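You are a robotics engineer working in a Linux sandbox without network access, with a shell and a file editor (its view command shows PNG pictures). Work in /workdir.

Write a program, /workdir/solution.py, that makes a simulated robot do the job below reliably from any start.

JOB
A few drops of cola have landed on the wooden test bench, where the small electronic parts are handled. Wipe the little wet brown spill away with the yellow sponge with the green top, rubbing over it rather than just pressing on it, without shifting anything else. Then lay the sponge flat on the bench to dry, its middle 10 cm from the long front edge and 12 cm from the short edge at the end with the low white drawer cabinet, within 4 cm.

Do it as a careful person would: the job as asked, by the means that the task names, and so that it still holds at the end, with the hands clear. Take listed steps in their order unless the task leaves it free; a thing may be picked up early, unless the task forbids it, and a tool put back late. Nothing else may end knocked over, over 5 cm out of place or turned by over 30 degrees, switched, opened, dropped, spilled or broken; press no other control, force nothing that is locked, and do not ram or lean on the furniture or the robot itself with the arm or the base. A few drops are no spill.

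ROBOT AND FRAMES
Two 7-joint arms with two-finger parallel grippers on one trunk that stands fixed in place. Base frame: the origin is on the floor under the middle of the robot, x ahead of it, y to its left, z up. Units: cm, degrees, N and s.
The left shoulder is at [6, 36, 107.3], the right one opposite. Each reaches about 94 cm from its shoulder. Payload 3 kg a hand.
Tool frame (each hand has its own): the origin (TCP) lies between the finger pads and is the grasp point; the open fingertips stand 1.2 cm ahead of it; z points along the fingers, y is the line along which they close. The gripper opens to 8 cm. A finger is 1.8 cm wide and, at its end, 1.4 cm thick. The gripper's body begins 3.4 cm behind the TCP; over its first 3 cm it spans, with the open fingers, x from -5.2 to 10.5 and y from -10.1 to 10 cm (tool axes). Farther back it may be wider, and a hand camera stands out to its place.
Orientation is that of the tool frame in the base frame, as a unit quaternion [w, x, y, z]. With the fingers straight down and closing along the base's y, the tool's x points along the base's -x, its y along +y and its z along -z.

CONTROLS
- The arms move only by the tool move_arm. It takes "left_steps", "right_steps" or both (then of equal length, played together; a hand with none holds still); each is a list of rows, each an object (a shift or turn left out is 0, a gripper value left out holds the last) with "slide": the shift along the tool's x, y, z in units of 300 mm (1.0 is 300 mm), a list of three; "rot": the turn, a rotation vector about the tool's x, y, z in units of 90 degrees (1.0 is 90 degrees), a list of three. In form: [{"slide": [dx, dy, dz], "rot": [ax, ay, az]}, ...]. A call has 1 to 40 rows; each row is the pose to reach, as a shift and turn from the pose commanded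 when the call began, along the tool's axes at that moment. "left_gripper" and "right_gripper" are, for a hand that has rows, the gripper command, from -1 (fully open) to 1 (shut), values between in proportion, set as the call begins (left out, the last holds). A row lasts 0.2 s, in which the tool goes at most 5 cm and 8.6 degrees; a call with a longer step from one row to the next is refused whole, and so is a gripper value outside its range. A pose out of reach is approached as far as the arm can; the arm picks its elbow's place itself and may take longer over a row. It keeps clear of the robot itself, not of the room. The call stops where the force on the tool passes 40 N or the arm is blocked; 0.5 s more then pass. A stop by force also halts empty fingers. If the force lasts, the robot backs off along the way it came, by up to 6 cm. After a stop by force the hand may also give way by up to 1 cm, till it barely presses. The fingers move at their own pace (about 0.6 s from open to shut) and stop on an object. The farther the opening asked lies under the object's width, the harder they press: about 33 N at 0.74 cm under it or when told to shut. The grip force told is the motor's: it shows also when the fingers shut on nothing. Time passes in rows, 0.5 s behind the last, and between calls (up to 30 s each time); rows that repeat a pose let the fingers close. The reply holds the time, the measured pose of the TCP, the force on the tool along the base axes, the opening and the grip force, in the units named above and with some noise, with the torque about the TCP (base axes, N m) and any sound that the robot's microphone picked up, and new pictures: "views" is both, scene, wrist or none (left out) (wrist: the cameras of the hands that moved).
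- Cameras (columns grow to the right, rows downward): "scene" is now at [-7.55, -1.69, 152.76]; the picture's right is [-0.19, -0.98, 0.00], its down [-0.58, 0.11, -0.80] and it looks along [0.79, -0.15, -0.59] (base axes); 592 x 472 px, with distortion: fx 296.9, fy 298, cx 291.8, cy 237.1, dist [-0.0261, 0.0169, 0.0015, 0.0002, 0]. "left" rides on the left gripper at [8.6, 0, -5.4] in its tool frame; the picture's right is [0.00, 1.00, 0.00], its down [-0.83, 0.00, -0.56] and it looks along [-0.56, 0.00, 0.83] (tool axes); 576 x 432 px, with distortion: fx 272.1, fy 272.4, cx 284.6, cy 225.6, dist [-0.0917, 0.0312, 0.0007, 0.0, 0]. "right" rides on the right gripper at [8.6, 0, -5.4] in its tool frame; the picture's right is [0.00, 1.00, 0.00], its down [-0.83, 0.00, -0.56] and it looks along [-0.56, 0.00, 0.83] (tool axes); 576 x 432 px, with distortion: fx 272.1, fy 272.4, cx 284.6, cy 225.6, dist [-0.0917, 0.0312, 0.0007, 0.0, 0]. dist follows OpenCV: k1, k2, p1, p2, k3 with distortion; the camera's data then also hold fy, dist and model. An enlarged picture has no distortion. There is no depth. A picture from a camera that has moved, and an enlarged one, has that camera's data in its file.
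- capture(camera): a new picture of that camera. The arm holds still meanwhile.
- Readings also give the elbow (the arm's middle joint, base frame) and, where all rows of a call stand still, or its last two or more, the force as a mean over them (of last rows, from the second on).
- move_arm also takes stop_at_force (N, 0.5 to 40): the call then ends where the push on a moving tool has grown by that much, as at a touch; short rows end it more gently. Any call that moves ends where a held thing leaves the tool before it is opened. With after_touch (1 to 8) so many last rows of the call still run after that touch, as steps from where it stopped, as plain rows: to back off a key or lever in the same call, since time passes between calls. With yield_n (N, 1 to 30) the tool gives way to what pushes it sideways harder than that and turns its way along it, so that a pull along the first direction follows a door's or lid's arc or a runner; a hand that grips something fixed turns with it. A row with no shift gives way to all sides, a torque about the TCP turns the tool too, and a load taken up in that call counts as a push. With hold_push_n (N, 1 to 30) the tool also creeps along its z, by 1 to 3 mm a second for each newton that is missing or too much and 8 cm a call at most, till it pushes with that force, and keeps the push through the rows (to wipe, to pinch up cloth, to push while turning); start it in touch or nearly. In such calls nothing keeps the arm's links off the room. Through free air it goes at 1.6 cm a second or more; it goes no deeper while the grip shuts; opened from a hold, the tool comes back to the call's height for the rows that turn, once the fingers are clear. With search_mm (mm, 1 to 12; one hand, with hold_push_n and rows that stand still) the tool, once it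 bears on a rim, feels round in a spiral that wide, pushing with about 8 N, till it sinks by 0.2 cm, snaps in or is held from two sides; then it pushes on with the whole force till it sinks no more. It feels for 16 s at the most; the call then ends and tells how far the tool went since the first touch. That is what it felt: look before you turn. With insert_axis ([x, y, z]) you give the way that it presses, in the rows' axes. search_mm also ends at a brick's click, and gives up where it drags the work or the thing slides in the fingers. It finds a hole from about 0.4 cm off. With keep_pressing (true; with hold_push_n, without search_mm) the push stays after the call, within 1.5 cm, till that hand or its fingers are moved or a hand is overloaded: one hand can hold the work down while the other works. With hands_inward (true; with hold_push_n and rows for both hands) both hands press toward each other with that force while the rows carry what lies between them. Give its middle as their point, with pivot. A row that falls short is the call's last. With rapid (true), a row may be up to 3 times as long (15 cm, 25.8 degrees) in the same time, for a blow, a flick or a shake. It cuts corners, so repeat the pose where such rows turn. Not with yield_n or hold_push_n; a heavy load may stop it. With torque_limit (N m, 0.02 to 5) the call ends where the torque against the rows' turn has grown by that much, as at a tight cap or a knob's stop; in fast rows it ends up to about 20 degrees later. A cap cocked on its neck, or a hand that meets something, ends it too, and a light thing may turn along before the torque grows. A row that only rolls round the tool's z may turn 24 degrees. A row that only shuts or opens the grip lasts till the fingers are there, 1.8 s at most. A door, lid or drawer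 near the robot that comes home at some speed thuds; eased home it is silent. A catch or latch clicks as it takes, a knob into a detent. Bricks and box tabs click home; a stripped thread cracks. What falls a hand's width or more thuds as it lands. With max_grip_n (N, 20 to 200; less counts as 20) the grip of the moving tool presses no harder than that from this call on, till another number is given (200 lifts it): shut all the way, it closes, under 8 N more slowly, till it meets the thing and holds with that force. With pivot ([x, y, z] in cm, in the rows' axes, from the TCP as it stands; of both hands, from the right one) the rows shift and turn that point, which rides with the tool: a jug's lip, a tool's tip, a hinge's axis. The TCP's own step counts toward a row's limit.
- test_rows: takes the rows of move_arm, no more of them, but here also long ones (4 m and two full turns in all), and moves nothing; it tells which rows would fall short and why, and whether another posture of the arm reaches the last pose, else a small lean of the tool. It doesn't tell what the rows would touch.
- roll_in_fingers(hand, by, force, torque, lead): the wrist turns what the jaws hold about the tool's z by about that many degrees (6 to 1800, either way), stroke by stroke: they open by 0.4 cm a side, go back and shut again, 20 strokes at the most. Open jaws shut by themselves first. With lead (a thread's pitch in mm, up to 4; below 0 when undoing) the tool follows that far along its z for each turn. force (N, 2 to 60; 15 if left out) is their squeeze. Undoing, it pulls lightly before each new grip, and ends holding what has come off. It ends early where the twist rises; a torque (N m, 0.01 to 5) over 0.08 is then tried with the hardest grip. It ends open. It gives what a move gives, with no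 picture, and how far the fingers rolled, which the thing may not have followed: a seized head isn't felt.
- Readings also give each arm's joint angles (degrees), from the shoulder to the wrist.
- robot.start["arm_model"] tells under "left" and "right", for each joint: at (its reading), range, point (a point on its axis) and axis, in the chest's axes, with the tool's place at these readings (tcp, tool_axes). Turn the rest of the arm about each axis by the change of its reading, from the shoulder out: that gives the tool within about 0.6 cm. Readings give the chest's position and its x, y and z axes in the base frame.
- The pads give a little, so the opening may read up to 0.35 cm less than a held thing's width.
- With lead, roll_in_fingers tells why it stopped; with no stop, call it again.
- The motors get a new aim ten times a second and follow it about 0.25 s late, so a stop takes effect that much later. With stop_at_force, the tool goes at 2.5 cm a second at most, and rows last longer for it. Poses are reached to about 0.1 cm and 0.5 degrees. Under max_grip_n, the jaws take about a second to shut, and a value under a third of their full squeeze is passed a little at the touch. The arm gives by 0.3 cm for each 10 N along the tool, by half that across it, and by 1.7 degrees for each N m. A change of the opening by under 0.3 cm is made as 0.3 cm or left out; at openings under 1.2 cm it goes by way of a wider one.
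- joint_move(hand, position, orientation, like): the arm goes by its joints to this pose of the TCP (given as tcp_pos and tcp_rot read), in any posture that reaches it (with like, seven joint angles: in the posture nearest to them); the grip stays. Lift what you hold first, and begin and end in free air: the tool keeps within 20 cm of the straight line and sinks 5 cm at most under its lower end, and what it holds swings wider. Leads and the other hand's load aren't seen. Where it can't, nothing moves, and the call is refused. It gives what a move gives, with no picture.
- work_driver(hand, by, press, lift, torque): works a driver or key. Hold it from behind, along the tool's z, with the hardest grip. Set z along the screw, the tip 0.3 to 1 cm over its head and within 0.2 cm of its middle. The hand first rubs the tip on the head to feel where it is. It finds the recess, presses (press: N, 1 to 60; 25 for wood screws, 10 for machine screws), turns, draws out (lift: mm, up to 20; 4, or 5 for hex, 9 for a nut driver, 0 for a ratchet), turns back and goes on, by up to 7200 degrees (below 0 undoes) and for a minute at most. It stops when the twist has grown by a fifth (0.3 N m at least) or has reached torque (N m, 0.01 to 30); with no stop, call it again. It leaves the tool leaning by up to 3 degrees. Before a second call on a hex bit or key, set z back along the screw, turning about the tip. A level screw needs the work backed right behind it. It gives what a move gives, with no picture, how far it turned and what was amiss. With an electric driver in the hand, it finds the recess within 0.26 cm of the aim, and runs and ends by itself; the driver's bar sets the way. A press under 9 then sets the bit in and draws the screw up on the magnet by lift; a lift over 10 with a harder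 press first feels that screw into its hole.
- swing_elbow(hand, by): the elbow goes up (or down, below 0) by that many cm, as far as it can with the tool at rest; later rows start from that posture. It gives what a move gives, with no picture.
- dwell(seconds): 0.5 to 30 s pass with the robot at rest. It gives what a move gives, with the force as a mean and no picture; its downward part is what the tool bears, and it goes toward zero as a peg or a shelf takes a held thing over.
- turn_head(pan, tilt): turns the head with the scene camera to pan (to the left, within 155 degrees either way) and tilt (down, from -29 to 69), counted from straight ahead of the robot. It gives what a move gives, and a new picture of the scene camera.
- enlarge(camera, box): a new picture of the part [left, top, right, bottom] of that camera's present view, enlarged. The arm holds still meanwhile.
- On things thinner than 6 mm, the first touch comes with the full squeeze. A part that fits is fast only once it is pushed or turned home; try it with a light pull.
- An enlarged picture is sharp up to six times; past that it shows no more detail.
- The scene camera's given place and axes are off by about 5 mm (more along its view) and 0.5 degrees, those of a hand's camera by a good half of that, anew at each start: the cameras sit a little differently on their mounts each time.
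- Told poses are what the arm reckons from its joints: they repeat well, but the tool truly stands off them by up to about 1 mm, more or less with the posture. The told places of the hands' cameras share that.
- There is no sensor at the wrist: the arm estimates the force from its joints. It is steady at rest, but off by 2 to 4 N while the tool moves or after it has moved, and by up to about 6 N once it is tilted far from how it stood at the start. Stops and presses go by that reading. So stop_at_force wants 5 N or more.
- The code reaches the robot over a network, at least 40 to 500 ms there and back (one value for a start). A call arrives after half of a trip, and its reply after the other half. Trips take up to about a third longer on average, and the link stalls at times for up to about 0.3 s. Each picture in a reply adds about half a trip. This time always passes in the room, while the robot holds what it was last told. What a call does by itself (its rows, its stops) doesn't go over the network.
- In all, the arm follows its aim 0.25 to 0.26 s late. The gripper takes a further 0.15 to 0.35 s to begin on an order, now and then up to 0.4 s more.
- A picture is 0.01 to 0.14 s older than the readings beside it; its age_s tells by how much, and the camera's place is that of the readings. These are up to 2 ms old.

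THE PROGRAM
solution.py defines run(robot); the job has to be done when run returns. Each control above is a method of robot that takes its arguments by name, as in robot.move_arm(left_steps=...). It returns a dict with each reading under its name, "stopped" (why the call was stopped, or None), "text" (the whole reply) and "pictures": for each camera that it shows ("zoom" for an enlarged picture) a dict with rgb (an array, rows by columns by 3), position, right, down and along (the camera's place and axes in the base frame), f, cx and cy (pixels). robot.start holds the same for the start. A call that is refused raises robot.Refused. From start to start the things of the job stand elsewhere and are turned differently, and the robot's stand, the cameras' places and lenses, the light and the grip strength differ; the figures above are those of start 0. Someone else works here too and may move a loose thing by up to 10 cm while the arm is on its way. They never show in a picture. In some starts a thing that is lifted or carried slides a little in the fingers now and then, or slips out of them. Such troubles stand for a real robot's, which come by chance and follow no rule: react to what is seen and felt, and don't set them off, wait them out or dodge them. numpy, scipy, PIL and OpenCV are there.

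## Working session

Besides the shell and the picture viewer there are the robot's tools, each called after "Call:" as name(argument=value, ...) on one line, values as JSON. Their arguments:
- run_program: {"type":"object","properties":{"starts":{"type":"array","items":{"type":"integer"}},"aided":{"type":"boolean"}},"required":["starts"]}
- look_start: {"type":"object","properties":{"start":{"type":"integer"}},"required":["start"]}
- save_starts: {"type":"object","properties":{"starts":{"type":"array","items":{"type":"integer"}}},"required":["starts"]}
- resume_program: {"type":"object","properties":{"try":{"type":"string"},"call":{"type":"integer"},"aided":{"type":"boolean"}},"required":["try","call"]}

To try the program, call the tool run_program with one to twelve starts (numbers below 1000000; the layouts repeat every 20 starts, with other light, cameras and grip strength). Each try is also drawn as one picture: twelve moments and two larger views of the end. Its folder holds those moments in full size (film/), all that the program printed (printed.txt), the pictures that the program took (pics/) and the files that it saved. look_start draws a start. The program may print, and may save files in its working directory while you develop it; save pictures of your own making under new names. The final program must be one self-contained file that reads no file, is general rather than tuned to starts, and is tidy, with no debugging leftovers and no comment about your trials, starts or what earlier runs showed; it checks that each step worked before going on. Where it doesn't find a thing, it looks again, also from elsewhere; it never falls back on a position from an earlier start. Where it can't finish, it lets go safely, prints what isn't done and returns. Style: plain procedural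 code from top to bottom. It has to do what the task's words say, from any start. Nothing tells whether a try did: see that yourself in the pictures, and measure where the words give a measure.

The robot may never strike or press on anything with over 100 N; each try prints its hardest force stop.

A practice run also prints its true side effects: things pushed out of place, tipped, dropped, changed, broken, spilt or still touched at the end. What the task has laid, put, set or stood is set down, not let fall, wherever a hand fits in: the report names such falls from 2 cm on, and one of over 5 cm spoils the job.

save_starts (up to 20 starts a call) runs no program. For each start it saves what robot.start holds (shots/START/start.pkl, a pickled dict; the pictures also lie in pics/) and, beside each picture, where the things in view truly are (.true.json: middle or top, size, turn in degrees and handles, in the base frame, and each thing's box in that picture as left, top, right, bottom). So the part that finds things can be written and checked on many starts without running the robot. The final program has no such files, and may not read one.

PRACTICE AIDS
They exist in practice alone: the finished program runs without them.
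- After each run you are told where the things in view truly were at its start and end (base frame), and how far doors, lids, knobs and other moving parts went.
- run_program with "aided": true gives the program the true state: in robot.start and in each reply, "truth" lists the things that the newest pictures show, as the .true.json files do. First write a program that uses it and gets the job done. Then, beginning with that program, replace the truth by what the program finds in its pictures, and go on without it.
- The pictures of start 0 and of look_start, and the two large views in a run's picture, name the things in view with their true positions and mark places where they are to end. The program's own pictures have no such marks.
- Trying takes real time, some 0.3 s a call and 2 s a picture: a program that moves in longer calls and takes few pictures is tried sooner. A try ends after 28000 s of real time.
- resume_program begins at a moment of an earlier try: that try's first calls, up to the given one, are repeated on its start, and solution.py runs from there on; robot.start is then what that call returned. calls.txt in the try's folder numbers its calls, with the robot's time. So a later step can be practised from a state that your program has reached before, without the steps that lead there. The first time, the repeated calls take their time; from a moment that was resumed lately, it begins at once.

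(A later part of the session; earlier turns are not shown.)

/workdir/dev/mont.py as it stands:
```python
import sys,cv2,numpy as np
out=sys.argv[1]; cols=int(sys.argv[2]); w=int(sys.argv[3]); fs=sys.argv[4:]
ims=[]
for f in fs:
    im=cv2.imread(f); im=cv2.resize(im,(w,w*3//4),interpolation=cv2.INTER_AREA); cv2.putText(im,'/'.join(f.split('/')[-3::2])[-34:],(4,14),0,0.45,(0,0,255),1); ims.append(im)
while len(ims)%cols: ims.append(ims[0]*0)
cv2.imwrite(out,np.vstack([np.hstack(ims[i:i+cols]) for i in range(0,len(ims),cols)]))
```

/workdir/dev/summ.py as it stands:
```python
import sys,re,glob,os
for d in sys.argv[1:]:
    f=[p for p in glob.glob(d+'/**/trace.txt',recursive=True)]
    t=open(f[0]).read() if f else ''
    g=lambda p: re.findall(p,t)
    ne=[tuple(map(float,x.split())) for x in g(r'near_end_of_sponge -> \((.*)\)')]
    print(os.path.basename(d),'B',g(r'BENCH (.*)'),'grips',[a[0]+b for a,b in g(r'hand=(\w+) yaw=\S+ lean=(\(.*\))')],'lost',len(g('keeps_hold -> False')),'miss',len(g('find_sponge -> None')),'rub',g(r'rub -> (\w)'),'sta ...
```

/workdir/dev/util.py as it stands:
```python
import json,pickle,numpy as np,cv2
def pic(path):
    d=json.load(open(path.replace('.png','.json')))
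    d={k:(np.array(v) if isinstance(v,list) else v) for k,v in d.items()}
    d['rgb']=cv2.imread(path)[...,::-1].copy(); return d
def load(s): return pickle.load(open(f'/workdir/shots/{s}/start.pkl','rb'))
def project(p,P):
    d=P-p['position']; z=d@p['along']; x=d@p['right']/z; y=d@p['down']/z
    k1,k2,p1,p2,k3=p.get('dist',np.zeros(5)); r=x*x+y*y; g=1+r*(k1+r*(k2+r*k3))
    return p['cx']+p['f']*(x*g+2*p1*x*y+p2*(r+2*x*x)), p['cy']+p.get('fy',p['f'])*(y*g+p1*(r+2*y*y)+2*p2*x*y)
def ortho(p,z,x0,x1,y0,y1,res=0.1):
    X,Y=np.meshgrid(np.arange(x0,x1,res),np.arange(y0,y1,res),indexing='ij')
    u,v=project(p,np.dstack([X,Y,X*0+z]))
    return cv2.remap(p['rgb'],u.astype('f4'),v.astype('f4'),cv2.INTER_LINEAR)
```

```bash
cd /workdir && python3 dev/t_vis.py $(seq 0 19) | cut -c1-170
```

```text
0 z None | left none spill ([62.1, 14.6], 20)| right [-0.5 -0. ] 9.3x6.5 f0.95 corner None spill None
1 z 76.67 | left [ 0.3 -0.7] 9.8x6.5 f0.94 spill ([67.2, 9.6], 21)| right [0.3 0.4] 9.5x6.6 f0.93 corner ([52.2, -29.5], 0.1) spill ([67.1, 10.6], 22)
2 z 76.19 | left [0.2 0.1] 9.3x6.5 f0.94 spill ([67.2, 9.7], 19)| right [-0.3  0.4] 9.4x6.5 f0.94 corner ([51.9, -29.4], 0.2) spill None
3 z 76.1 | left [-0.4 -0.4] 9.6x6.5 f0.95 spill ([61.5, 19.7], 19)| right [ 0.1 -0.2] 9.5x6.3 f0.95 corner None spill None
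4 z None | left [-0.1 -0.4] 10.1x6.3 f0.93 spill ([71.7, 19.5], 19)| right none corner ([56.8, -19.7], -0.0) spill ([72.0, 20.0], 20)
5 z 76.2 | left [ 0.3 -0.3] 9.8x6.4 f0.93 spill ([72.2, 9.7], 20)| right [-0.1  0. ] 9.5x6.4 f0.93 corner ([57.1, -29.8], 0.2) spill ([71.8, 9.6], 20)
6 z 75.65 | left [-0.2  0.1] 9.7x6.4 f0.95 spill ([66.7, 14.8], 19)| right [-0.2 -0.7] 9.3x6.5 f0.93 corner ([52.4, -25.0], -0.1) spill None
7 z 75.66 | left [0.  0.2] 10.0x6.4 f0.92 spill ([62.0, 14.9], 19)| right [-0.  -0.4] 9.5x6.6 f0.95 corner ([47.2, -25.0], -0.4) spill None
8 z None | left none spill ([72.2, 19.4], 21)| right [ 0.1 -0.1] 9.5x6.5 f0.93 corner ([57.2, -19.7], -0.1) spill ([72.2, 19.7], 20)
9 z 75.73 | left [-0.3  0.5] 9.5x6.2 f0.94 spill ([67.0, 9.9], 19)| right [-0.6  0. ] 9.2x6.4 f0.94 corner ([51.8, -29.6], 0.1) spill ([66.5, 9.6], 20)
10 z 76.22 | left [-0.5 -0.5] 9.8x6.5 f0.93 spill ([71.4, 9.4], 19)| right [ 0.1 -0.1] 9.5x6.5 f0.94 corner ([57.3, -29.8], -0.3) spill None
11 z 75.45 | left [-0.1  0.7] 9.3x7.0 f0.95 spill ([67.0, 15.0], 18)| right [-0.4 -0.2] 9.4x6.2 f0.95 corner ([52.3, -24.6], 0.2) spill ([66.6, 13.9], 18)
12 z 76.0 | left [0.2 0.2] 9.8x6.6 f0.94 spill ([66.9, 15.2], 20)| right [0.2 0.2] 9.9x6.6 f0.93 corner ([51.8, -24.8], -0.3) spill ([67.1, 15.4], 21)
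13 z 76.01 | left [-0.5 -0.4] 9.6x6.9 f0.93 spill ([71.5, 14.4], 19)| right [-0.2 -0.3] 9.4x6.4 f0.94 corner ([57.0, -25.0], 0.1) spill None
14 z 75.89 | left [ 0.2 -0.1] 9.7x6.6 f0.95 spill ([62.2, 9.8], 19)| right [ 0.1 -0.3] 9.3x6.2 f0.95 corner None spill None
15 z 75.91 | left [ 0.1 -0.3] 10.1x6.6 f0.93 spill ([72.0, 9.6], 20)| right [-0.3 -0.4] 9.1x6.4 f0.94 corner ([57.3, -29.6], -0.1) spill ([71.9, 8.9], 19)
16 z 76.31 | left [-0.3 -0.3] 9.8x6.2 f0.94 spill ([71.8, 14.3], 18)| right [0.5 0.2] 9.3x6.7 f0.92 corner ([57.1, -24.7], -0.1) spill ([72.4, 15.2], 21)
17 z None | left [ 0.6 -0.6] 9.6x6.7 f0.92 spill ([67.4, 14.7], 20)| right none corner ([51.8, -24.9], -0.4) spill None
18 z 75.72 | left [0.2 0.1] 9.1x6.6 f0.93 spill ([72.3, 9.7], 19)| right [ 0.1 -0.3] 9.7x6.3 f0.94 corner ([57.1, -30.0], -0.2) spill ([72.1, 9.6], 20)
19 z None | left none spill ([62.5, 14.7], 20)| right [0.3 0.1] 9.6x6.6 f0.94 corner ([47.2, -24.8], 0.0) spill ([62.1, 15.0], 20)
```

Call:
run_program(starts=[2,6,7,9,11,12,15,17,18,19], aided=true)

```text
start 2: the program ran to its end; ended at 104 s after 54 calls; force stops 0; side effects: none; picture: runs/007_start2/film.png
truly, at the start (base frame, cm): sponge middle [72.2, -11.7, 77.6]; green AA cell middle [84.0, 11.5, 76.7], turned -76.0 degrees; blue AA cell middle [83.0, 4.2, 76.7], turned -55.0 degrees; cell test button middle [87.0, 18.6, 78.5], slid to -0.0 (shut 0.0, open 0.2); copy button middle [82.4, 32.9, 79.9], slid to -0.0 (shut 0.0, open 0.2); cell tester middle [88.5, 20.5, 77.6], turned -80.0 degrees; white AA cell middle [88.5, 7.5, 76.7], turned -112.0 degrees; card backup drive middle [84.5, 32.5, 77.8], turned -101.0 degrees; backup drive power switch middle [84.6, 35.8, 80.0], turned to -12.0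 degrees (shut -12.0, open 12.0); orange AA cell middle [89.5, 1.5, 76.7], turned -95.0 degrees; clear adapter pack middle [86.5, -7.5, 76.8], turned -99.0 degrees
truly, at the end (base frame, cm): sponge middle [61.7, -17.4, 77.6]; test bench top [88.5, 45.0, 76.0], turned -90.0 degrees; copy button middle [82.4, 32.9, 79.9], slid to -0.0 (shut 0.0, open 0.2)
truly, parts that move: cell test button slides from 0 (shut) to 2 (open) mm: -0 at the start, -0 to -0 on the way, -0 at the end; copy button slides from 0 (shut) to 2 (open) mm: -0 at the start, -0 to -0 on the way, -0 at the end; backup drive power switch turns from -12 (shut) to 12 (open) degrees: -12 at the start, -12 to -12 on the way, -12 at the end; charger drain button slides from 0 (shut) to 2 (open) mm: -0 at the start, -0 to -0 on the way, -0 at the end; cell tester cradle spring contact slides from 0 (shut) to 5 (open) mm: -0 at the start, -0 to -0 on the way, -0 at the end; stop button slides from 0 (shut) to 2 (open) mm: -0 at the start, -0 to -0 on the way, -0 at the end; record button slides from 0 (shut) to 2 (open) mm: -0 at the start, -0 to -0 on the way, -0 at the end; recorder power switch turns from -12 (shut) to 12 (open) degrees: -12 at the start, -12 to -12 on the way, -12 at the end
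Done: the spill is wiped away and the sponge lies flat at its drying place.

start 6: the program ran to its end; ended at 92 s after 40 calls; force stops 0; side effects: none; picture: runs/007_start6/film.png
truly, at the start (base frame, cm): sponge middle [73.1, 0.2, 77.6]; copy button middle [82.4, 37.9, 79.9], slid to -0.0 (shut 0.0, open 0.2); backup drive power switch middle [84.6, 40.8, 80.0], turned to -12.0 degrees (shut -12.0, open 12.0); red memory card middle [86.3, 37.1, 79.5], turned -101.0 degrees; card backup drive middle [84.5, 37.5, 77.8], turned -101.0 degrees; cell test button middle [87.0, 23.6, 78.5], slid to -0.0 (shut 0.0, open 0.2); green AA cell middle [84.0, 16.5, 76.7], turned -76.0 degrees; cell tester middle [88.5, 25.5, 77.6], turned -80.0 degrees; erase button middle [84.4, 47.7, 80.5], slid to -0.0 (shut 0.0, open 0.2); stop button middle [84.0, 50.3, 80.5], slid to -0.0 (shut 0.0, open 0.2); blue AA cell middle [83.0, 9.2, 76.7], turned -55.0 degrees; record button middle [83.7, 52.9, 80.5], slid to -0.0 (shut 0.0, open 0.2); white AA cell middle [88.5, 12.5, 76.7], turned -112.0 degrees; recorder power switch middle [83.3, 55.6, 80.6], turned to -12.0 degrees (shut -12.0, open 12.0); field recorder middle [87.3, 51.9, 78.1], turned -82.0 degrees; blue memory card middle [91.9, 49.8, 80.1], turned -82.0 degrees
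truly, at the end (base frame, cm): sponge middle [62.5, -13.0, 77.6]; test bench top [88.5, 50.0, 76.0], turned -90.0 degrees
truly, parts that move: copy button slides from 0 (shut) to 2 (open) mm: -0 at the start, -0 to -0 on the way, -0 at the end; backup drive power switch turns from -12 (shut) to 12 (open) degrees: -12 at the start, -12 to -12 on the way, -12 at the end; cell test button slides from 0 (shut) to 2 (open) mm: -0 at the start, -0 to -0 on the way, -0 at the end; erase button slides from 0 (shut) to 2 (open) mm: -0 at the start, -0 to -0 on the way, -0 at the end; stop button slides from 0 (shut) to 2 (open) mm: -0 at the start, -0 to -0 on the way, -0 at the end; record button slides from 0 (shut) to 2 (open) mm: -0 at the start, -0 to -0 on the way, -0 at the end; recorder power switch turns from -12 (shut) to 12 (open) degrees: -12 at the start, -12 to -12 on the way, -12 at the end; charger drain button slides from 0 (shut) to 2 (open) mm: -0 at the start, -0 to -0 on the way, -0 at the end
Done: the spill is wiped away and the sponge lies flat at its drying place.

start 7: the program ran to its end; ended at 95 s after 39 calls; force stops 0; side effects: none; picture: runs/007_start7/film.png
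truly, at the start (base frame, cm): sponge middle [65.3, -8.2, 77.6]; copy button middle [77.4, 37.9, 79.9], slid to -0.0 (shut 0.0, open 0.2); green AA cell middle [79.0, 16.5, 76.7], turned -76.0 degrees; cell test button middle [82.0, 23.6, 78.5], slid to -0.0 (shut 0.0, open 0.2); blue AA cell middle [78.0, 9.2, 76.7], turned -55.0 degrees; red memory card middle [81.3, 37.2, 79.5], turned -101.0 degrees; card backup drive middle [79.5, 37.5, 77.8], turned -101.0 degrees; backup drive power switch middle [79.6, 40.8, 80.0], turned to -12.0 degrees (shut -12.0, open 12.0); cell tester middle [83.5, 25.5, 77.6], turned -80.0 degrees; white AA cell middle [83.5, 12.5, 76.7], turned -112.0 degrees; erase button middle [79.4, 47.7, 80.5], slid to -0.0 (shut 0.0, open 0.2); orange AA cell middle [84.5, 6.5, 76.7], turned -95.0 degrees; stop button middle [79.0, 50.3, 80.5], slid to -0.0 (shut 0.0, open 0.2); record button middle [78.6, 52.9, 80.5], slid to -0.0 (shut 0.0, open 0.2); clear adapter pack middle [81.5, -2.5, 76.8], turned -99.0 degrees; recorder power switch middle [78.3, 55.6, 80.6], turned to -12.0 degrees (shut -12.0, open 12.0)
truly, at the end (base frame, cm): sponge middle [57.2, -13.0, 77.6]; cell tester cradle spring contact middle [80.7, 27.0, 79.0], slid to -0.0 (shut 0.0, open 0.5); green AA cell middle [79.0, 16.5, 76.7], turned -76.0 degrees; copy button middle [77.4, 37.9, 79.9], slid to -0.0 (shut 0.0, open 0.2); blue AA cell middle [78.0, 9.2, 76.7], turned -55.0 degrees; cell test button middle [82.0, 23.6, 78.5], slid to -0.0 (shut 0.0, open 0.2); card backup drive middle [79.5, 37.5, 77.8], turned -101.0 degrees; red memory card middle [81.3, 37.2, 79.5], turned -101.0 degrees; backup drive power switch middle [79.6, 40.8, 80.0], turned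 to -12.0 degrees (shut -12.0, open 12.0); cell tester middle [83.5, 25.5, 77.6], turned -80.0 degrees
truly, parts that move: copy button slides from 0 (shut) to 2 (open) mm: -0 at the start, -0 to -0 on the way, -0 at the end; cell test button slides from 0 (shut) to 2 (open) mm: -0 at the start, -0 to -0 on the way, -0 at the end; backup drive power switch turns from -12 (shut) to 12 (open) degrees: -12 at the start, -12 to -12 on the way, -12 at the end; erase button slides from 0 (shut) to 2 (open) mm: -0 at the start, -0 to -0 on the way, -0 at the end; stop button slides from 0 (shut) to 2 (open) mm: -0 at the start, -0 to -0 on the way, -0 at the end; record button slides from 0 (shut) to 2 (open) mm: -0 at the start, -0 to -0 on the way, -0 at the end; recorder power switch turns from -12 (shut) to 12 (open) degrees: -12 at the start, -12 to -12 on the way, -12 at the end; charger drain button slides from 0 (shut) to 2 (open) mm: -0 at the start, -0 to -0 on the way, -0 at the end
Done: the spill is wiped away and the sponge lies flat at its drying place.

start 9: the program ran to its end; ended at 112 s after 54 calls; force stops 0; side effects: none; picture: runs/007_start9/film.png
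truly, at the start (base frame, cm): sponge middle [71.9, -16.5, 77.6]; blue AA cell middle [83.0, 4.2, 76.7], turned -55.0 degrees; green AA cell middle [84.0, 11.5, 76.7], turned -76.0 degrees; cell test button middle [87.0, 18.6, 78.5], slid to -0.0 (shut 0.0, open 0.2); white AA cell middle [88.5, 7.5, 76.7], turned -112.0 degrees
truly, at the end (base frame, cm): sponge middle [61.7, -17.3, 77.6]; test bench top [88.5, 45.0, 76.0], turned -90.0 degrees; copy button middle [82.4, 32.9, 79.9], slid to -0.0 (shut 0.0, open 0.2)
truly, parts that move: cell test button slides from 0 (shut) to 2 (open) mm: -0 at the start, -0 to -0 on the way, -0 at the end; copy button slides from 0 (shut) to 2 (open) mm: -0 at the start, -0 to -0 on the way, -0 at the end; backup drive power switch turns from -12 (shut) to 12 (open) degrees: -12 at the start, -12 to -12 on the way, -12 at the end; charger drain button slides from 0 (shut) to 2 (open) mm: -0 at the start, -0 to -0 on the way, -0 at the end; erase button slides from 0 (shut) to 2 (open) mm: -0 at the start, -0 to -0 on the way, -0 at the end; stop button slides from 0 (shut) to 2 (open) mm: -0 at the start, -0 to -0 on the way, -0 at the end; record button slides from 0 (shut) to 2 (open) mm: -0 at the start, -0 to -0 on the way, -0 at the end; recorder power switch turns from -12 (shut) to 12 (open) degrees: -12 at the start, -12 to -12 on the way, -12 at the end
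Done: the spill is wiped away and the sponge lies flat at its drying place.

start 11: the program ran to its end; ended at 95 s after 39 calls; force stops 0; side effects: none; picture: runs/007_start11/film.png
truly, at the start (base frame, cm): sponge middle [70.2, -5.8, 77.6]; cell tester cradle spring contact middle [85.7, 27.0, 79.0], slid to -0.0 (shut 0.0, open 0.5); green AA cell middle [84.0, 16.5, 76.7], turned -76.0 degrees; cell test button middle [87.0, 23.6, 78.5], slid to -0.0 (shut 0.0, open 0.2); blue AA cell middle [83.0, 9.2, 76.7], turned -55.0 degrees; card backup drive middle [84.5, 37.5, 77.8], turned -101.0 degrees; cell tester middle [88.5, 25.5, 77.6], turned -80.0 degrees; red memory card middle [86.3, 37.1, 79.5], turned -101.0 degrees; white AA cell middle [88.5, 12.5, 76.7], turned -112.0 degrees; orange AA cell middle [89.5, 6.5, 76.7], turned -95.0 degrees; erase button middle [84.4, 47.7, 80.5], slid to -0.0 (shut 0.0, open 0.2); stop button middle [84.0, 50.3, 80.5], slid to -0.0 (shut 0.0, open 0.2); clear adapter pack middle [86.5, -2.5, 76.8], turned -99.0 degrees; record button middle [83.7, 52.9, 80.5], slid to -0.0 (shut 0.0, open 0.2); insulating tape middle [98.0, 12.0, 76.9], turned -90.0 degrees; recorder power switch middle [83.3, 55.6, 80.6], turned to -12.0 degrees (shut -12.0, open 12.0)
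truly, at the end (base frame, cm): sponge middle [62.3, -12.7, 77.6]
truly, parts that move: cell tester cradle spring contact slides from 0 (shut) to 5 (open) mm: -0 at the start, -0 to -0 on the way, -0 at the end; cell test button slides from 0 (shut) to 2 (open) mm: -0 at the start, -0 to -0 on the way, -0 at the end; erase button slides from 0 (shut) to 2 (open) mm: -0 at the start, -0 to -0 on the way, -0 at the end; stop button slides from 0 (shut) to 2 (open) mm: -0 at the start, -0 to -0 on the way, -0 at the end; record button slides from 0 (shut) to 2 (open) mm: -0 at the start, -0 to -0 on the way, -0 at the end; recorder power switch turns from -12 (shut) to 12 (open) degrees: -12 at the start, -12 to -12 on the way, -12 at the end; copy button slides from 0 (shut) to 2 (open) mm: -0 at the start, -0 to -0 on the way, -0 at the end; backup drive power switch turns from -12 (shut) to 12 (open) degrees: -12 at the start, -12 to -12 on the way, -12 at the end
Done: the spill is wiped away and the sponge lies flat at its drying place.

start 12: the program ran to its end; ended at 88 s after 39 calls; force stops 0; side effects: none; picture: runs/007_start12/film.png
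truly, at the start (base frame, cm): sponge middle [72.8, -3.1, 77.6]; green AA cell middle [84.0, 16.5, 76.7], turned -76.0 degrees; blue AA cell middle [83.0, 9.2, 76.7], turned -55.0 degrees
truly, at the end (base frame, cm): sponge middle [61.7, -12.9, 77.6]; copy button middle [82.4, 37.9, 79.9], slid to -0.0 (shut 0.0, open 0.2)
truly, parts that move: copy button slides from 0 (shut) to 2 (open) mm: -0 at the start, -0 to -0 on the way, -0 at the end; cell test button slides from 0 (shut) to 2 (open) mm: -0 at the start, -0 to -0 on the way, -0 at the end; cell tester cradle spring contact slides from 0 (shut) to 5 (open) mm: -0 at the start, -0 to -0 on the way, -0 at the end; backup drive power switch turns from -12 (shut) to 12 (open) degrees: -12 at the start, -12 to -12 on the way, -12 at the end; erase button slides from 0 (shut) to 2 (open) mm: -0 at the start, -0 to -0 on the way, -0 at the end; stop button slides from 0 (shut) to 2 (open) mm: -0 at the start, -0 to -0 on the way, -0 at the end; record button slides from 0 (shut) to 2 (open) mm: -0 at the start, -0 to -0 on the way, -0 at the end; recorder power switch turns from -12 (shut) to 12 (open) degrees: -12 at the start, -12 to -12 on the way, -12 at the end
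Done: the spill is wiped away and the sponge lies flat at its drying place.

start 15: the program ran to its end; ended at 131 s after 69 calls; force stops 0; side effects: none; picture: runs/007_start15/film.png
truly, at the start (base frame, cm): sponge middle [75.6, -9.6, 77.6]; copy button middle [87.4, 32.9, 79.9], slid to -0.0 (shut 0.0, open 0.2); backup drive power switch middle [89.6, 35.8, 80.0], turned to -12.0 degrees (shut -12.0, open 12.0); card backup drive middle [89.5, 32.5, 77.8], turned -101.0 degrees; red memory card middle [91.3, 32.1, 79.5], turned -101.0 degrees; cell test button middle [92.0, 18.6, 78.5], slid to -0.0 (shut 0.0, open 0.2); green AA cell middle [89.0, 11.5, 76.7], turned -76.0 degrees; cell tester middle [93.5, 20.5, 77.6], turned -80.0 degrees; blue AA cell middle [88.0, 4.2, 76.7], turned -55.0 degrees; field recorder middle [92.3, 46.9, 78.1], turned -82.0 degrees; white AA cell middle [93.5, 7.5, 76.7], turned -112.0 degrees
truly, at the end (base frame, cm): sponge middle [67.5, -17.1, 77.6]; test bench top [93.5, 45.0, 76.0], turned -90.0 degrees
truly, parts that move: copy button slides from 0 (shut) to 2 (open) mm: -0 at the start, -0 to -0 on the way, -0 at the end; backup drive power switch turns from -12 (shut) to 12 (open) degrees: -12 at the start, -12 to -12 on the way, -12 at the end; cell test button slides from 0 (shut) to 2 (open) mm: -0 at the start, -0 to -0 on the way, -0 at the end; charger drain button slides from 0 (shut) to 2 (open) mm: -0 at the start, -0 to -0 on the way, -0 at the end; erase button slides from 0 (shut) to 2 (open) mm: -0 at the start, -0 to -0 on the way, -0 at the end; stop button slides from 0 (shut) to 2 (open) mm: -0 at the start, -0 to -0 on the way, -0 at the end; record button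 slides from 0 (shut) to 2 (open) mm: -0 at the start, -0 to -0 on the way, -0 at the end; recorder power switch turns from -12 (shut) to 12 (open) degrees: -12 at the start, -12 to -12 on the way, -12 at the end
Done: the spill is wiped away and the sponge lies flat at its drying place.

start 17: the program ran to its end; ended at 118 s after 55 calls; force stops 0; side effects: none; picture: runs/007_start17/film.png
truly, at the start (base frame, cm): sponge middle [70.8, -7.8, 77.6]; green AA cell middle [84.0, 16.5, 76.7], turned -76.0 degrees; copy button middle [82.4, 37.9, 79.9], slid to -0.0 (shut 0.0, open 0.2); blue AA cell middle [83.0, 9.2, 76.7], turned -55.0 degrees; cell test button middle [87.0, 23.6, 78.5], slid to -0.0 (shut 0.0, open 0.2); card backup drive middle [84.5, 37.5, 77.8], turned -101.0 degrees; red memory card middle [86.3, 37.1, 79.5], turned -101.0 degrees; cell tester middle [88.5, 25.5, 77.6], turned -80.0 degrees
truly, at the end (base frame, cm): sponge middle [61.0, -12.9, 77.6]
truly, parts that move: copy button slides from 0 (shut) to 2 (open) mm: -0 at the start, -0 to -0 on the way, -0 at the end; cell test button slides from 0 (shut) to 2 (open) mm: -0 at the start, -0 to -0 on the way, -0 at the end; backup drive power switch turns from -12 (shut) to 12 (open) degrees: -12 at the start, -12 to -12 on the way, -12 at the end; cell tester cradle spring contact slides from 0 (shut) to 5 (open) mm: -0 at the start, -0 to -0 on the way, -0 at the end; charger drain button slides from 0 (shut) to 2 (open) mm: -0 at the start, -0 to -0 on the way, -0 at the end; record button slides from 0 (shut) to 2 (open) mm: -0 at the start, -0 to -0 on the way, -0 at the end; recorder power switch turns from -12 (shut) to 12 (open) degrees: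 -12 at the start, -12 to -12 on the way, -12 at the end; level meter power button slides from 0 (shut) to 2 (open) mm: -0 at the start, -0 to -0 on the way, -0 at the end
Done: the spill is wiped away and the sponge lies flat at its drying place.

start 18: the program ran to its end; ended at 145 s after 79 calls; force stops 0; side effects: none; picture: runs/007_start18/film.png
truly, at the start (base frame, cm): sponge middle [74.6, -12.7, 77.6]
truly, at the end (base frame, cm): sponge middle [67.2, -17.3, 77.6]; test bench top [93.5, 45.0, 76.0], turned -90.0 degrees
truly, parts that move: cell test button slides from 0 (shut) to 2 (open) mm: -0 at the start, -0 to -0 on the way, -0 at the end; copy button slides from 0 (shut) to 2 (open) mm: -0 at the start, -0 to -0 on the way, -0 at the end; backup drive power switch turns from -12 (shut) to 12 (open) degrees: -12 at the start, -12 to -12 on the way, -12 at the end; charger drain button slides from 0 (shut) to 2 (open) mm: -0 at the start, -0 to -0 on the way, -0 at the end; cell tester cradle spring contact slides from 0 (shut) to 5 (open) mm: -0 at the start, -0 to -0 on the way, -0 at the end; erase button slides from 0 (shut) to 2 (open) mm: -0 at the start, -0 to -0 on the way, -0 at the end; stop button slides from 0 (shut) to 2 (open) mm: -0 at the start, -0 to -0 on the way, -0 at the end; record button slides from 0 (shut) to 2 (open) mm: -0 at the start, -0 to -0 on the way, -0 at the end
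Done: the spill is wiped away and the sponge lies flat at its drying place.

start 19: the program ran to its end; ended at 96 s after 39 calls; force stops 0; side effects: none; picture: runs/007_start19/film.png
truly, at the start (base frame, cm): sponge middle [68.2, -1.5, 77.6]; copy button middle [77.4, 37.9, 79.9], slid to -0.0 (shut 0.0, open 0.2); backup drive power switch middle [79.6, 40.8, 80.0], turned to -12.0 degrees (shut -12.0, open 12.0); cell tester cradle spring contact middle [80.7, 27.0, 79.0], slid to -0.0 (shut 0.0, open 0.5); red memory card middle [81.3, 37.1, 79.5], turned -101.0 degrees; card backup drive middle [79.5, 37.5, 77.8], turned -101.0 degrees; erase button middle [79.4, 47.7, 80.5], slid to -0.0 (shut 0.0, open 0.2); cell test button middle [82.0, 23.6, 78.5], slid to -0.0 (shut 0.0, open 0.2); stop button middle [79.0, 50.3, 80.5], slid to -0.0 (shut 0.0, open 0.2); cell tester middle [83.5, 25.5, 77.6], turned -80.0 degrees; green AA cell middle [79.0, 16.5, 76.7], turned -76.0 degrees; record button middle [78.7, 52.9, 80.5], slid to -0.0 (shut 0.0, open 0.2); recorder power switch middle [78.3, 55.6, 80.6], turned to -12.0 degrees (shut -12.0, open 12.0); field recorder middle [82.3, 51.9, 78.1], turned -82.0 degrees; blue AA cell middle [78.0, 9.2, 76.7], turned -55.0 degrees; white AA cell middle [83.5, 12.5, 76.7], turned -112.0 degrees
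truly, at the end (base frame, cm): sponge middle [56.7, -12.9, 77.6]; green AA cell middle [79.0, 16.5, 76.7], turned -76.0 degrees; copy button middle [77.4, 37.9, 79.9], slid to -0.0 (shut 0.0, open 0.2); blue AA cell middle [78.0, 9.2, 76.7], turned -55.0 degrees; cell test button middle [82.0, 23.6, 78.5], slid to -0.0 (shut 0.0, open 0.2); card backup drive middle [79.5, 37.5, 77.8], turned -101.0 degrees; red memory card middle [81.3, 37.1, 79.5], turned -101.0 degrees; backup drive power switch middle [79.6, 40.8, 80.0], turned to -12.0 degrees (shut -12.0, open 12.0); cell tester middle [83.5, 25.5, 77.6], turned -80.0 degrees
truly, parts that move: copy button slides from 0 (shut) to 2 (open) mm: -0 at the start, -0 to -0 on the way, -0 at the end; backup drive power switch turns from -12 (shut) to 12 (open) degrees: -12 at the start, -12 to -12 on the way, -12 at the end; cell tester cradle spring contact slides from 0 (shut) to 5 (open) mm: -0 at the start, -0 to -0 on the way, -0 at the end; erase button slides from 0 (shut) to 2 (open) mm: -0 at the start, -0 to -0 on the way, -0 at the end; cell test button slides from 0 (shut) to 2 (open) mm: -0 at the start, -0 to -0 on the way, -0 at the end; stop button slides from 0 (shut) to 2 (open) mm: -0 at the start, -0 to -0 on the way, -0 at the end; record button slides from 0 (shut) to 2 (open) mm: -0 at the start, -0 to -0 on the way, -0 at the end; recorder power switch turns from -12 (shut) to 12 (open) degrees: -12 at the start, -12 to -12 on the way, -12 at the end
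Done: the spill is wiped away and the sponge lies flat at its drying place.
```

```bash
cd /workdir && python3 dev/summ.py runs/007_*; cat $(find runs/007_start18 -name trace.txt) | cut -c1-200 | grep -v free_spot
```

```text
007_start11 B ['75.24 75.97 GOAL [ 62.43 -12.65]'] grips ['l(0 0)'] lost 0 miss 0 rub ['T'] stain ['0.015'] end (5.348, 5.621) w (5.491, 5.841) q4 63.7 Done:
007_start12 B ['76.02 76.03 GOAL [ 61.79 -12.82]'] grips ['l(0 0)'] lost 0 miss 0 rub ['T'] stain ['0.019'] end (5.446, 5.777) w (6.164, 6.815) q4 59.7 Done:
007_start15 B ['75.82 75.99 GOAL [ 67.21 -17.19]'] grips ['r(0 0)', 'l(0 0)', 'r(0 0)'] lost 0 miss 0 rub ['T'] stain ['0.016'] end (5.121, 5.617) w (4.425, 6.485) q4 68.9 Done:
007_start17 B ['76.27 76.06 GOAL [ 61.81 -12.79]'] grips ['r(0 0)', 'l(0 0)'] lost 0 miss 0 rub ['T'] stain ['0.017'] end (5.319, 5.972) w (5.924, 6.712) q4 74.8 Done:
007_start18 B ['75.58 76.06 GOAL [ 67.32 -18.05]'] grips ['r(0 0)', 'l(0 0)', 'r(0 0)', 'r(0 0)'] lost 1 miss 0 rub ['T'] stain ['0.019'] end (5.144, 5.66) w (5.651, 6.324) q4 67.8 Done:
007_start19 B ['76.27 76.11 GOAL [ 57.22 -12.84]'] grips ['l(0 0)'] lost 0 miss 0 rub ['T'] stain ['0.014'] end (5.4, 5.76) w (5.713, 6.289) q4 78.6 Done:
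007_start2 B ['75.84 76.02 GOAL [ 61.74 -17.39]'] grips ['r(0 0)', 'l(0 0)'] lost 0 miss 0 rub ['T'] stain ['0.022'] end (5.15, 5.55) w (5.653, 6.388) q4 58.9 Done:
007_start6 B ['75.48 76.12 GOAL [ 62.19 -12.99]'] grips ['l(0 0)'] lost 0 miss 0 rub ['T'] stain ['0.017'] end (5.187, 5.577) w (5.729, 6.217) q4 66.4 Done:
007_start7 B ['75.4 76.03 GOAL [ 57.2  -13.08]'] grips ['l(0 0)'] lost 0 miss 0 rub ['T'] stain ['0.017'] end (5.193, 5.473) w (5.564, 6.109) q4 73.8 Done:
007_start9 B ['75.72 75.98 GOAL [ 61.81 -17.34]'] grips ['r(0 0)', 'l(0 0)'] lost 0 miss 0 rub ['T'] stain ['0.019'] end (5.182, 5.733) w (5.371, 6.014) q4 59.7 Done:
1.0 L [50.01, 20.97, 106.0] F[1.6, -1.0, -0.1] gap 8.02 0.1 q4 135.3 R [50.02, -17.04, 105.96] F[1.1, -0.2, 0.4] gap 8.02 0.0 q4 132.7 {'views': 'wrist'}  
    TRUE [74.6, -12.7, 77.6]
    triangulate_bench_height -> 75.576
    find_sponge -> {xy=[75.11, -12.95] yaw=27.149 length=9.724 width=6.461 fill=0.935}
    find_corner -> {xy=[57.57, -29.74] yaw=0.02 support=34.}
    find_corner -> {xy=[57.32, -30.06] yaw=0.03 support=47.4}
    find_spill -> map20@[72.6  9.5]
    find_spill -> map21@[72.4  9.8]
3.1 L [41.95, 42.04, 106.02] F[2.0, -0.4, 1.1] gap 8.02 0.1 q4 151.6   
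5.7 R [69.82, -3.76, 83.36] F[1.8, 0.2, -2.1] gap 8.02 0.2 q4 85.3   
8.4 R [69.86, -3.72, 78.07] F[1.1, 0.0, -0.7] gap 8.02 0.0 q4 83.6 {'stop_at_force': 6}  
11.1 R [69.86, -3.68, 77.26] F[1.6, -0.8, 0.2] gap 8.02 0.0 q4 83.1 {'stop_at_force': 6} stopped in row 10 (right hand): the force on the tool changed by as much as was asked; the 
12.7 R [69.83, -3.77, 82.8] F[1.2, -1.2, -1.0] gap 8.02 0.1 q4 85.3   
13.9 R [69.86, -3.76, 91.02] F[1.3, -1.2, 0.3] gap 8.02 0.0 q4 85.1   
    BENCH 75.58 76.06 GOAL [ 67.32 -18.05]
    plan_grip -> {hand=right yaw=27.149 lean=(0 0)}
16.2 R [75.09, -12.84, 91.17] F[0.9, -2.8, 0.5] gap 8.02 0.0 q4 80.3 {'views': 'wrist'}  
    TRUE [74.6, -12.7, 77.6]
    find_sponge -> {xy=[74.77, -12.87] yaw=27.428 length=9.448 width=6.491 fill=0.972}
17.5 R [74.74, -12.8, 82.98] F[1.3, -1.2, -0.5] gap 8.02 0.1 q4 81.6 {'views': 'wrist'}  
    TRUE [74.6, -12.7, 77.6]
    find_sponge -> {xy=[74.87, -12.74] yaw=27.535 length=9.807 width=6.6 fill=0.971}
19.1 R [74.88, -12.86, 81.73] F[0.2, -0.1, -1.7] gap 8.02 0.0 q4 81.2   
21.4 R [74.98, -12.88, 78.52] F[1.6, -3.4, 0.9] gap 8.02 0.1 q4 79.7 {'stop_at_force': 6}  
    near_end_of_sponge -> (5.304 0.152 6.324)
23.6 R [74.99, -12.88, 78.64] F[0.5, -3.1, 1.8] gap 4.37 5.8 q4 79.8 {'right_gripper': -0.050000000000000044}  
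24.8 R [74.93, -12.92, 80.84] F[1.9, -2.0, -1.0] gap 4.37 5.8 q4 80.9   
    near_end_of_sponge -> (5.588 -0.111 5.864)
    keeps_hold -> True
26.7 R [69.88, -4.18, 80.77] F[1.5, -0.6, -0.2] gap 4.37 6.1 q4 85.1   
    near_end_of_sponge -> (5.562 -0.081 5.94)
    keeps_hold -> True
30.3 R [69.89, -4.08, 78.33] F[0.7, -2.6, 2.4] gap 4.41 6.9 q4 84.0 {'stop_at_force': 6} stopped in row 13 (right hand): the force on the tool changed by as much as was asked; the 
32.3 R [69.86, -4.14, 78.16] F[1.6, -1.4, -2.0] gap 7.98 0.1 q4 84.3 {'right_gripper': -1.0}  
33.7 R [69.83, -4.14, 82.86] F[2.0, -0.3, -0.9] gap 7.98 0.1 q4 85.9   
34.9 R [69.85, -4.12, 91.03] F[3.0, 0.4, 0.1] gap 7.98 0.1 q4 85.6   
    put_down -> None
    plan_grip -> {hand=left yaw=27.656 lean=(0 0)}
38.1 R [42.2, -41.92, 106.27] F[1.6, -0.7, -0.8] gap 7.98 0.0 q4 151.0   
41.5 L [69.81, -4.17, 91.18] F[0.2, 0.1, 1.6] gap 8.02 0.0 q4 70.5 {'views': 'wrist'}  
    TRUE [69.6, -4.2, 77.6]
    find_sponge -> {xy=[70.09, -4.17] yaw=27.214 length=9.438 width=6.38 fill=0.969}
42.8 L [70.14, -4.16, 82.88] F[-1.3, 0.4, 0.8] gap 8.02 0.0 q4 70.2 {'views': 'wrist'}  
    TRUE [69.6, -4.2, 77.6]
    find_sponge -> {xy=[70.08, -4.2] yaw=27.121 length=9.569 width=6.457 fill=0.973}
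43.6 L [70.07, -4.16, 81.83] F[-0.8, -0.3, 1.0] gap 8.02 0.1 q4 69.6   
46.0 L [70.03, -4.18, 78.47] F[1.0, -0.6, 1.6] gap 8.02 0.1 q4 68.2 {'stop_at_force': 6}  
    near_end_of_sponge -> (5.144 -0.029 6.133)
48.5 L [70.02, -4.22, 78.55] F[0.8, -0.8, 2.8] gap 4.37 6.2 q4 67.8 {'left_gripper': -0.050000000000000044}  
49.7 L [70.0, -4.17, 80.78] F[0.3, 0.4, -0.4] gap 4.37 5.8 q4 69.1   
    near_end_of_sponge -> (5.476 -0.169 5.728)
    keeps_hold -> True
54.1 L [72.49, 29.73, 80.72] F[-1.7, -1.5, 0.4] gap 4.37 6.2 q4 98.8   
    near_end_of_sponge -> (5.533 -0.049 5.651)
    keeps_hold -> True
57.6 R [68.35, -13.32, 101.04] F[0.5, -0.3, -0.1] gap 7.98 0.0 q4 95.8 {'views': 'wrist'}  
    TRUE [72.1, 29.8, 79.6]
    find_spill -> map19@[72.2  9.5]
    plan_strokes -> (0.03 ([72.22, 14.8] [72.22, 4.24] [73.02, 14.8] [73.02, 4.24] [72.22, 14.8] [71.42, 4.24] [71.42, 14.8] [72.22, 4.24] [72.22, 14.8]))
60.3 R [41.91, -42.05, 105.77] F[2.3, -1.1, 0.5] gap 7.98 0.2 q4 152.1   
62.5 L [72.16, 14.86, 80.84] F[0.1, -0.5, -1.0] gap 4.37 5.7 q4 91.2   
    near_end_of_sponge -> (5.569 -0.148 5.678)
    keeps_hold -> True
65.8 L [72.21, 14.8, 78.45] F[0.6, 0.5, 3.4] gap 4.41 6.7 q4 90.1 {'stop_at_force': 6} stopped in row 13 (left hand): the force on the tool changed by as much as was asked; the  
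69.6 L [72.98, 14.51, 78.08] F[-0.9, -5.5, 6.5] gap 4.41 6.9 q4 87.7 {'hold_push_n': 7.0}  
73.4 L [72.25, 14.75, 78.04] F[1.0, -5.1, 6.3] gap 4.41 6.6 q4 90.1 {'hold_push_n': 7.0}  
77.2 L [71.4, 14.82, 78.03] F[1.5, -4.7, 6.1] gap 4.41 6.6 q4 92.6 {'hold_push_n': 7.0}  
81.0 L [72.2, 14.82, 77.99] F[-0.5, -4.4, 5.2] gap 4.41 6.8 q4 90.3 {'hold_push_n': 7.0}  
82.4 L [72.18, 15.1, 80.57] F[0.9, 0.4, 2.1] gap 4.37 6.2 q4 91.3   
    near_end_of_sponge -> (5.432 -0.145 5.766)
    keeps_hold -> True
    rub -> True
84.8 L [72.4, 29.72, 80.89] F[-0.6, -1.0, -1.0] gap 4.37 5.7 q4 99.1   
    near_end_of_sponge -> (5.447 -0.061 5.738)
    keeps_hold -> True
87.7 R [68.16, -13.38, 100.91] F[1.0, -1.2, -0.7] gap 7.98 0.0 q4 96.4 {'views': 'wrist'}  
    TRUE [72.1, 29.8, 79.8]
    stain_left -> 0.019
91.1 R [42.1, -42.06, 105.95] F[-0.6, -0.1, 0.0] gap 7.98 0.0 q4 151.7   
95.3 L [69.73, -4.18, 80.83] F[-0.7, 1.0, 1.4] gap 4.37 5.9 q4 70.3   
    near_end_of_sponge -> (5.466 -0.171 5.717)
    keeps_hold -> True
98.9 L [69.79, -4.27, 78.32] F[2.2, -0.3, 3.4] gap 4.41 7.0 q4 68.9 {'stop_at_force': 6} stopped in row 13 (left hand): the force on the tool changed by as much as was asked; the  
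100.7 L [69.69, -4.23, 78.21] F[1.5, 0.3, 0.5] gap 7.98 0.1 q4 69.4 {'left_gripper': -1.0}  
102.1 L [69.69, -4.26, 82.75] F[-0.3, 0.3, 0.1] gap 7.98 0.0 q4 71.2   
103.3 L [69.66, -4.22, 91.12] F[1.0, 0.4, 1.2] gap 7.98 0.1 q4 71.2   
    put_down -> None
    plan_grip -> {hand=right yaw=0.229 lean=(0 0)}
106.8 L [42.28, 42.11, 106.05] F[0.0, 0.8, 2.9] gap 7.98 0.1 q4 151.0   
110.8 R [69.64, -4.26, 91.06] F[0.4, -1.6, -2.1] gap 7.98 0.0 q4 86.4 {'views': 'wrist'}  
    TRUE [69.4, -4.2, 77.6]
    find_sponge -> {xy=[69.52, -4.38] yaw=-0.023 length=9.498 width=6.477 fill=0.975}
112.2 R [69.47, -4.41, 82.81] F[-0.7, 0.2, -1.6] gap 7.98 0.1 q4 87.1 {'views': 'wrist'}  
    TRUE [69.4, -4.2, 77.6]
    find_sponge -> {xy=[69.6, -4.33] yaw=-0.047 length=9.791 width=6.595 fill=0.971}
113.1 R [69.57, -4.29, 81.94] F[0.8, 0.0, 0.8] gap 7.98 0.1 q4 86.1   
115.5 R [69.65, -4.35, 78.56] F[1.1, -0.4, -0.3] gap 7.98 0.1 q4 84.9 {'stop_at_force': 6}  
    near_end_of_sponge -> (5.332 0.022 6.257)
117.9 R [69.66, -4.33, 78.61] F[2.0, -0.3, 1.2] gap 4.37 6.7 q4 85.0 {'right_gripper': -0.050000000000000044}  
119.1 R [69.61, -4.35, 80.73] F[1.4, 0.2, -1.6] gap 5.24 2.3 q4 85.9   
120.9 R [69.61, -4.34, 80.73] F[1.2, 0.1, -1.7] gap 7.98 0.0 q4 85.9 {'right_gripper': -1.0}  
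121.9 R [69.6, -4.3, 82.88] F[0.4, -0.6, -0.2] gap 7.98 0.0 q4 86.4   
123.9 R [69.6, -4.26, 91.0] F[2.0, -1.5, -1.1] gap 7.98 0.1 q4 86.2   
    put_down -> None
    keeps_hold -> False
    plan_grip -> {hand=right yaw=-0.047 lean=(0 0)}
124.7 R [69.6, -4.36, 91.16] F[3.0, -2.5, 1.1] gap 7.98 0.0 q4 86.8 {'views': 'wrist'}  
    TRUE [69.7, -4.4, 77.6]
    find_sponge -> {xy=[69.8, -4.53] yaw=0.158 length=9.553 width=6.462 fill=0.972}
125.9 R [69.75, -4.46, 82.87] F[-0.2, -1.0, 1.3] gap 7.98 0.1 q4 86.5 {'views': 'wrist'}  
    TRUE [69.7, -4.4, 77.6]
    find_sponge -> {xy=[69.92, -4.46] yaw=0.331 length=9.849 width=6.629 fill=0.971}
126.8 R [69.92, -4.47, 81.82] F[0.2, 0.2, -1.0] gap 7.98 0.0 q4 85.8   
129.2 R [69.95, -4.46, 78.59] F[0.8, -0.1, 0.0] gap 7.98 0.1 q4 84.7 {'stop_at_force': 6}  
    near_end_of_sponge -> (5.404 -0.009 6.21)
131.4 R [69.94, -4.48, 78.62] F[-0.2, 0.0, 1.0] gap 4.41 6.3 q4 84.8 {'right_gripper': -0.050000000000000044}  
132.6 R [69.91, -4.51, 80.74] F[1.0, -0.5, -1.1] gap 4.37 5.7 q4 85.7   
    near_end_of_sponge -> (5.66 -0.062 5.835)
    keeps_hold -> True
134.7 R [67.49, -17.32, 80.89] F[-0.2, -1.6, -1.1] gap 4.41 5.8 q4 105.2  stopped in row 7 (right hand): the held thing left the tool; the commanded pose is now the 
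    near_end_of_sponge -> (5.62 -0.266 5.779)
    keeps_hold -> True
138.0 R [67.55, -17.3, 78.46] F[0.0, -0.7, 3.2] gap 4.33 6.3 q4 104.2 {'stop_at_force': 6} stopped in row 13 (right hand): the force on the tool changed by as much as was asked; the 
140.0 R [67.47, -17.28, 78.37] F[0.4, -1.0, 0.2] gap 7.94 0.0 q4 104.4 {'right_gripper': -1.0}  
141.4 R [67.45, -17.29, 82.9] F[0.9, -1.1, -1.1] gap 7.94 0.1 q4 105.8   
142.6 R [67.44, -17.36, 91.01] F[2.0, -2.0, -0.2] gap 7.94 0.1 q4 105.8   
    put_down -> None
144.4 L [49.98, 20.99, 106.02] F[-0.7, -0.1, 1.1] gap 7.98 0.0 q4 135.0 R [50.05, -17.05, 106.06] F[2.5, -0.7, -1.6] gap 7.94 0.1 q4 132.6 {'views': 'wrist'}  
    TRUE [67.2, -17.3, 77.6]
    find_sponge -> {xy=[67.29, -17.54] yaw=-0.075 length=9.468 width=6.347 fill=0.959}
```

```bash
cd /workdir && cat $(find runs/007_start15 -name trace.txt) | cut -c1-170 | grep -v free_spot | grep -B4 -A4 "4.425"; grep near_end $(find runs/007_start15 -name trace.txt) | tr '\n' ' ' | sed 's/near_end_of_sponge ->//g; s/  */ /g'; ls runs/007_start15/pics | grep png | tr '\n' ' '
```

```text
25.1 R [75.34, -9.47, 80.66] F[1.3, 0.9, -0.7] gap 4.27 6.2 q4 75.1   
    near_end_of_sponge -> (5.525 -0.035 4.447)
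    keeps_hold -> True
26.8 R [69.59, -3.77, 80.77] F[0.2, 0.5, -1.2] gap 4.27 6.2 q4 85.8   
    near_end_of_sponge -> (5.542 -0.087 4.425)
    keeps_hold -> True
30.1 R [69.68, -3.74, 78.39] F[-1.1, 0.8, 1.2] gap 4.28 6.8 q4 84.5 {'stop_at_force': 6} stopped in row 13 (right hand): the force on the tool changed by as much as was a
32.1 R [69.56, -3.8, 78.3] F[-0.6, 1.3, -1.8] gap 7.99 0.1 q4 84.9 {'right_gripper': -1.0}  
33.5 R [69.55, -3.8, 82.8] F[-0.3, 1.0, -0.7] gap 7.99 0.1 q4 86.5   
 (5.235 -0.048 4.912) (5.525 -0.035 4.447) (5.542 -0.087 4.425) (5.355 -0.024 6.474) (5.617 -0.144 6.132) (5.611 -0.156 6.108) (5.561 -0.136 6.096) (5.449 -0.118 6.485) (5.5 -0.125 6.361) (5.515 -0.223 6.412) (5.121 0.007 5.043) (5.445 -0.077 4.513) (5.42 -0.078 4.578) 000_left.png 000_right.png 000_scene.png 001_left.png 001_right.png 010_right.png 011_right.png 015_right.png 019_right.png 021_right.png 029_left.png 030_left.png 034_left.png 038_left.png 041_left.png 042_right.png 046_left.png 056_left.png 058_left.png 059_right.png 064_left.png 072_right.png 073_right.png 077_right.png 080_right.png 083_right.png 089_left.png 089_right.png 
```

```bash
cd /workdir && python3 dev/mont.py dev/m.png 3 480 runs/007_start15/pics/011_right.png runs/007_start15/pics/015_right.png runs/007_start15/pics/019_right.png runs/007_start15/pics/034_left.png runs/007_start15/pics/077_right.png runs/007_start15/pics/080_right.png; grep find_sponge $(find runs/007_start15 -name trace.txt)
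```

```text
    find_sponge -> {xy=[75.27, -9.83] yaw=-34.782 length=9.196 width=6.368 fill=0.935}
    find_sponge -> {xy=[75.51, -9.72] yaw=-34.241 length=8.895 width=6.02 fill=0.968}
    find_sponge -> {xy=[75.31, -9.45] yaw=-34.168 length=8.706 width=5.83 fill=0.972}
    find_sponge -> {xy=[69.69, -4.02] yaw=-33.853 length=9.623 width=6.577 fill=0.97}
    find_sponge -> {xy=[69.83, -4.15] yaw=-33.886 length=10.059 width=6.744 fill=0.97}
    find_sponge -> {xy=[69.94, -4.1] yaw=-0.171 length=8.982 width=6.057 fill=0.968}
    find_sponge -> {xy=[69.48, -4.15] yaw=-0.19 length=8.652 width=5.812 fill=0.966}
    find_sponge -> {xy=[67.32, -17.15] yaw=-0.417 length=9.016 width=6.128 fill=0.959}
```

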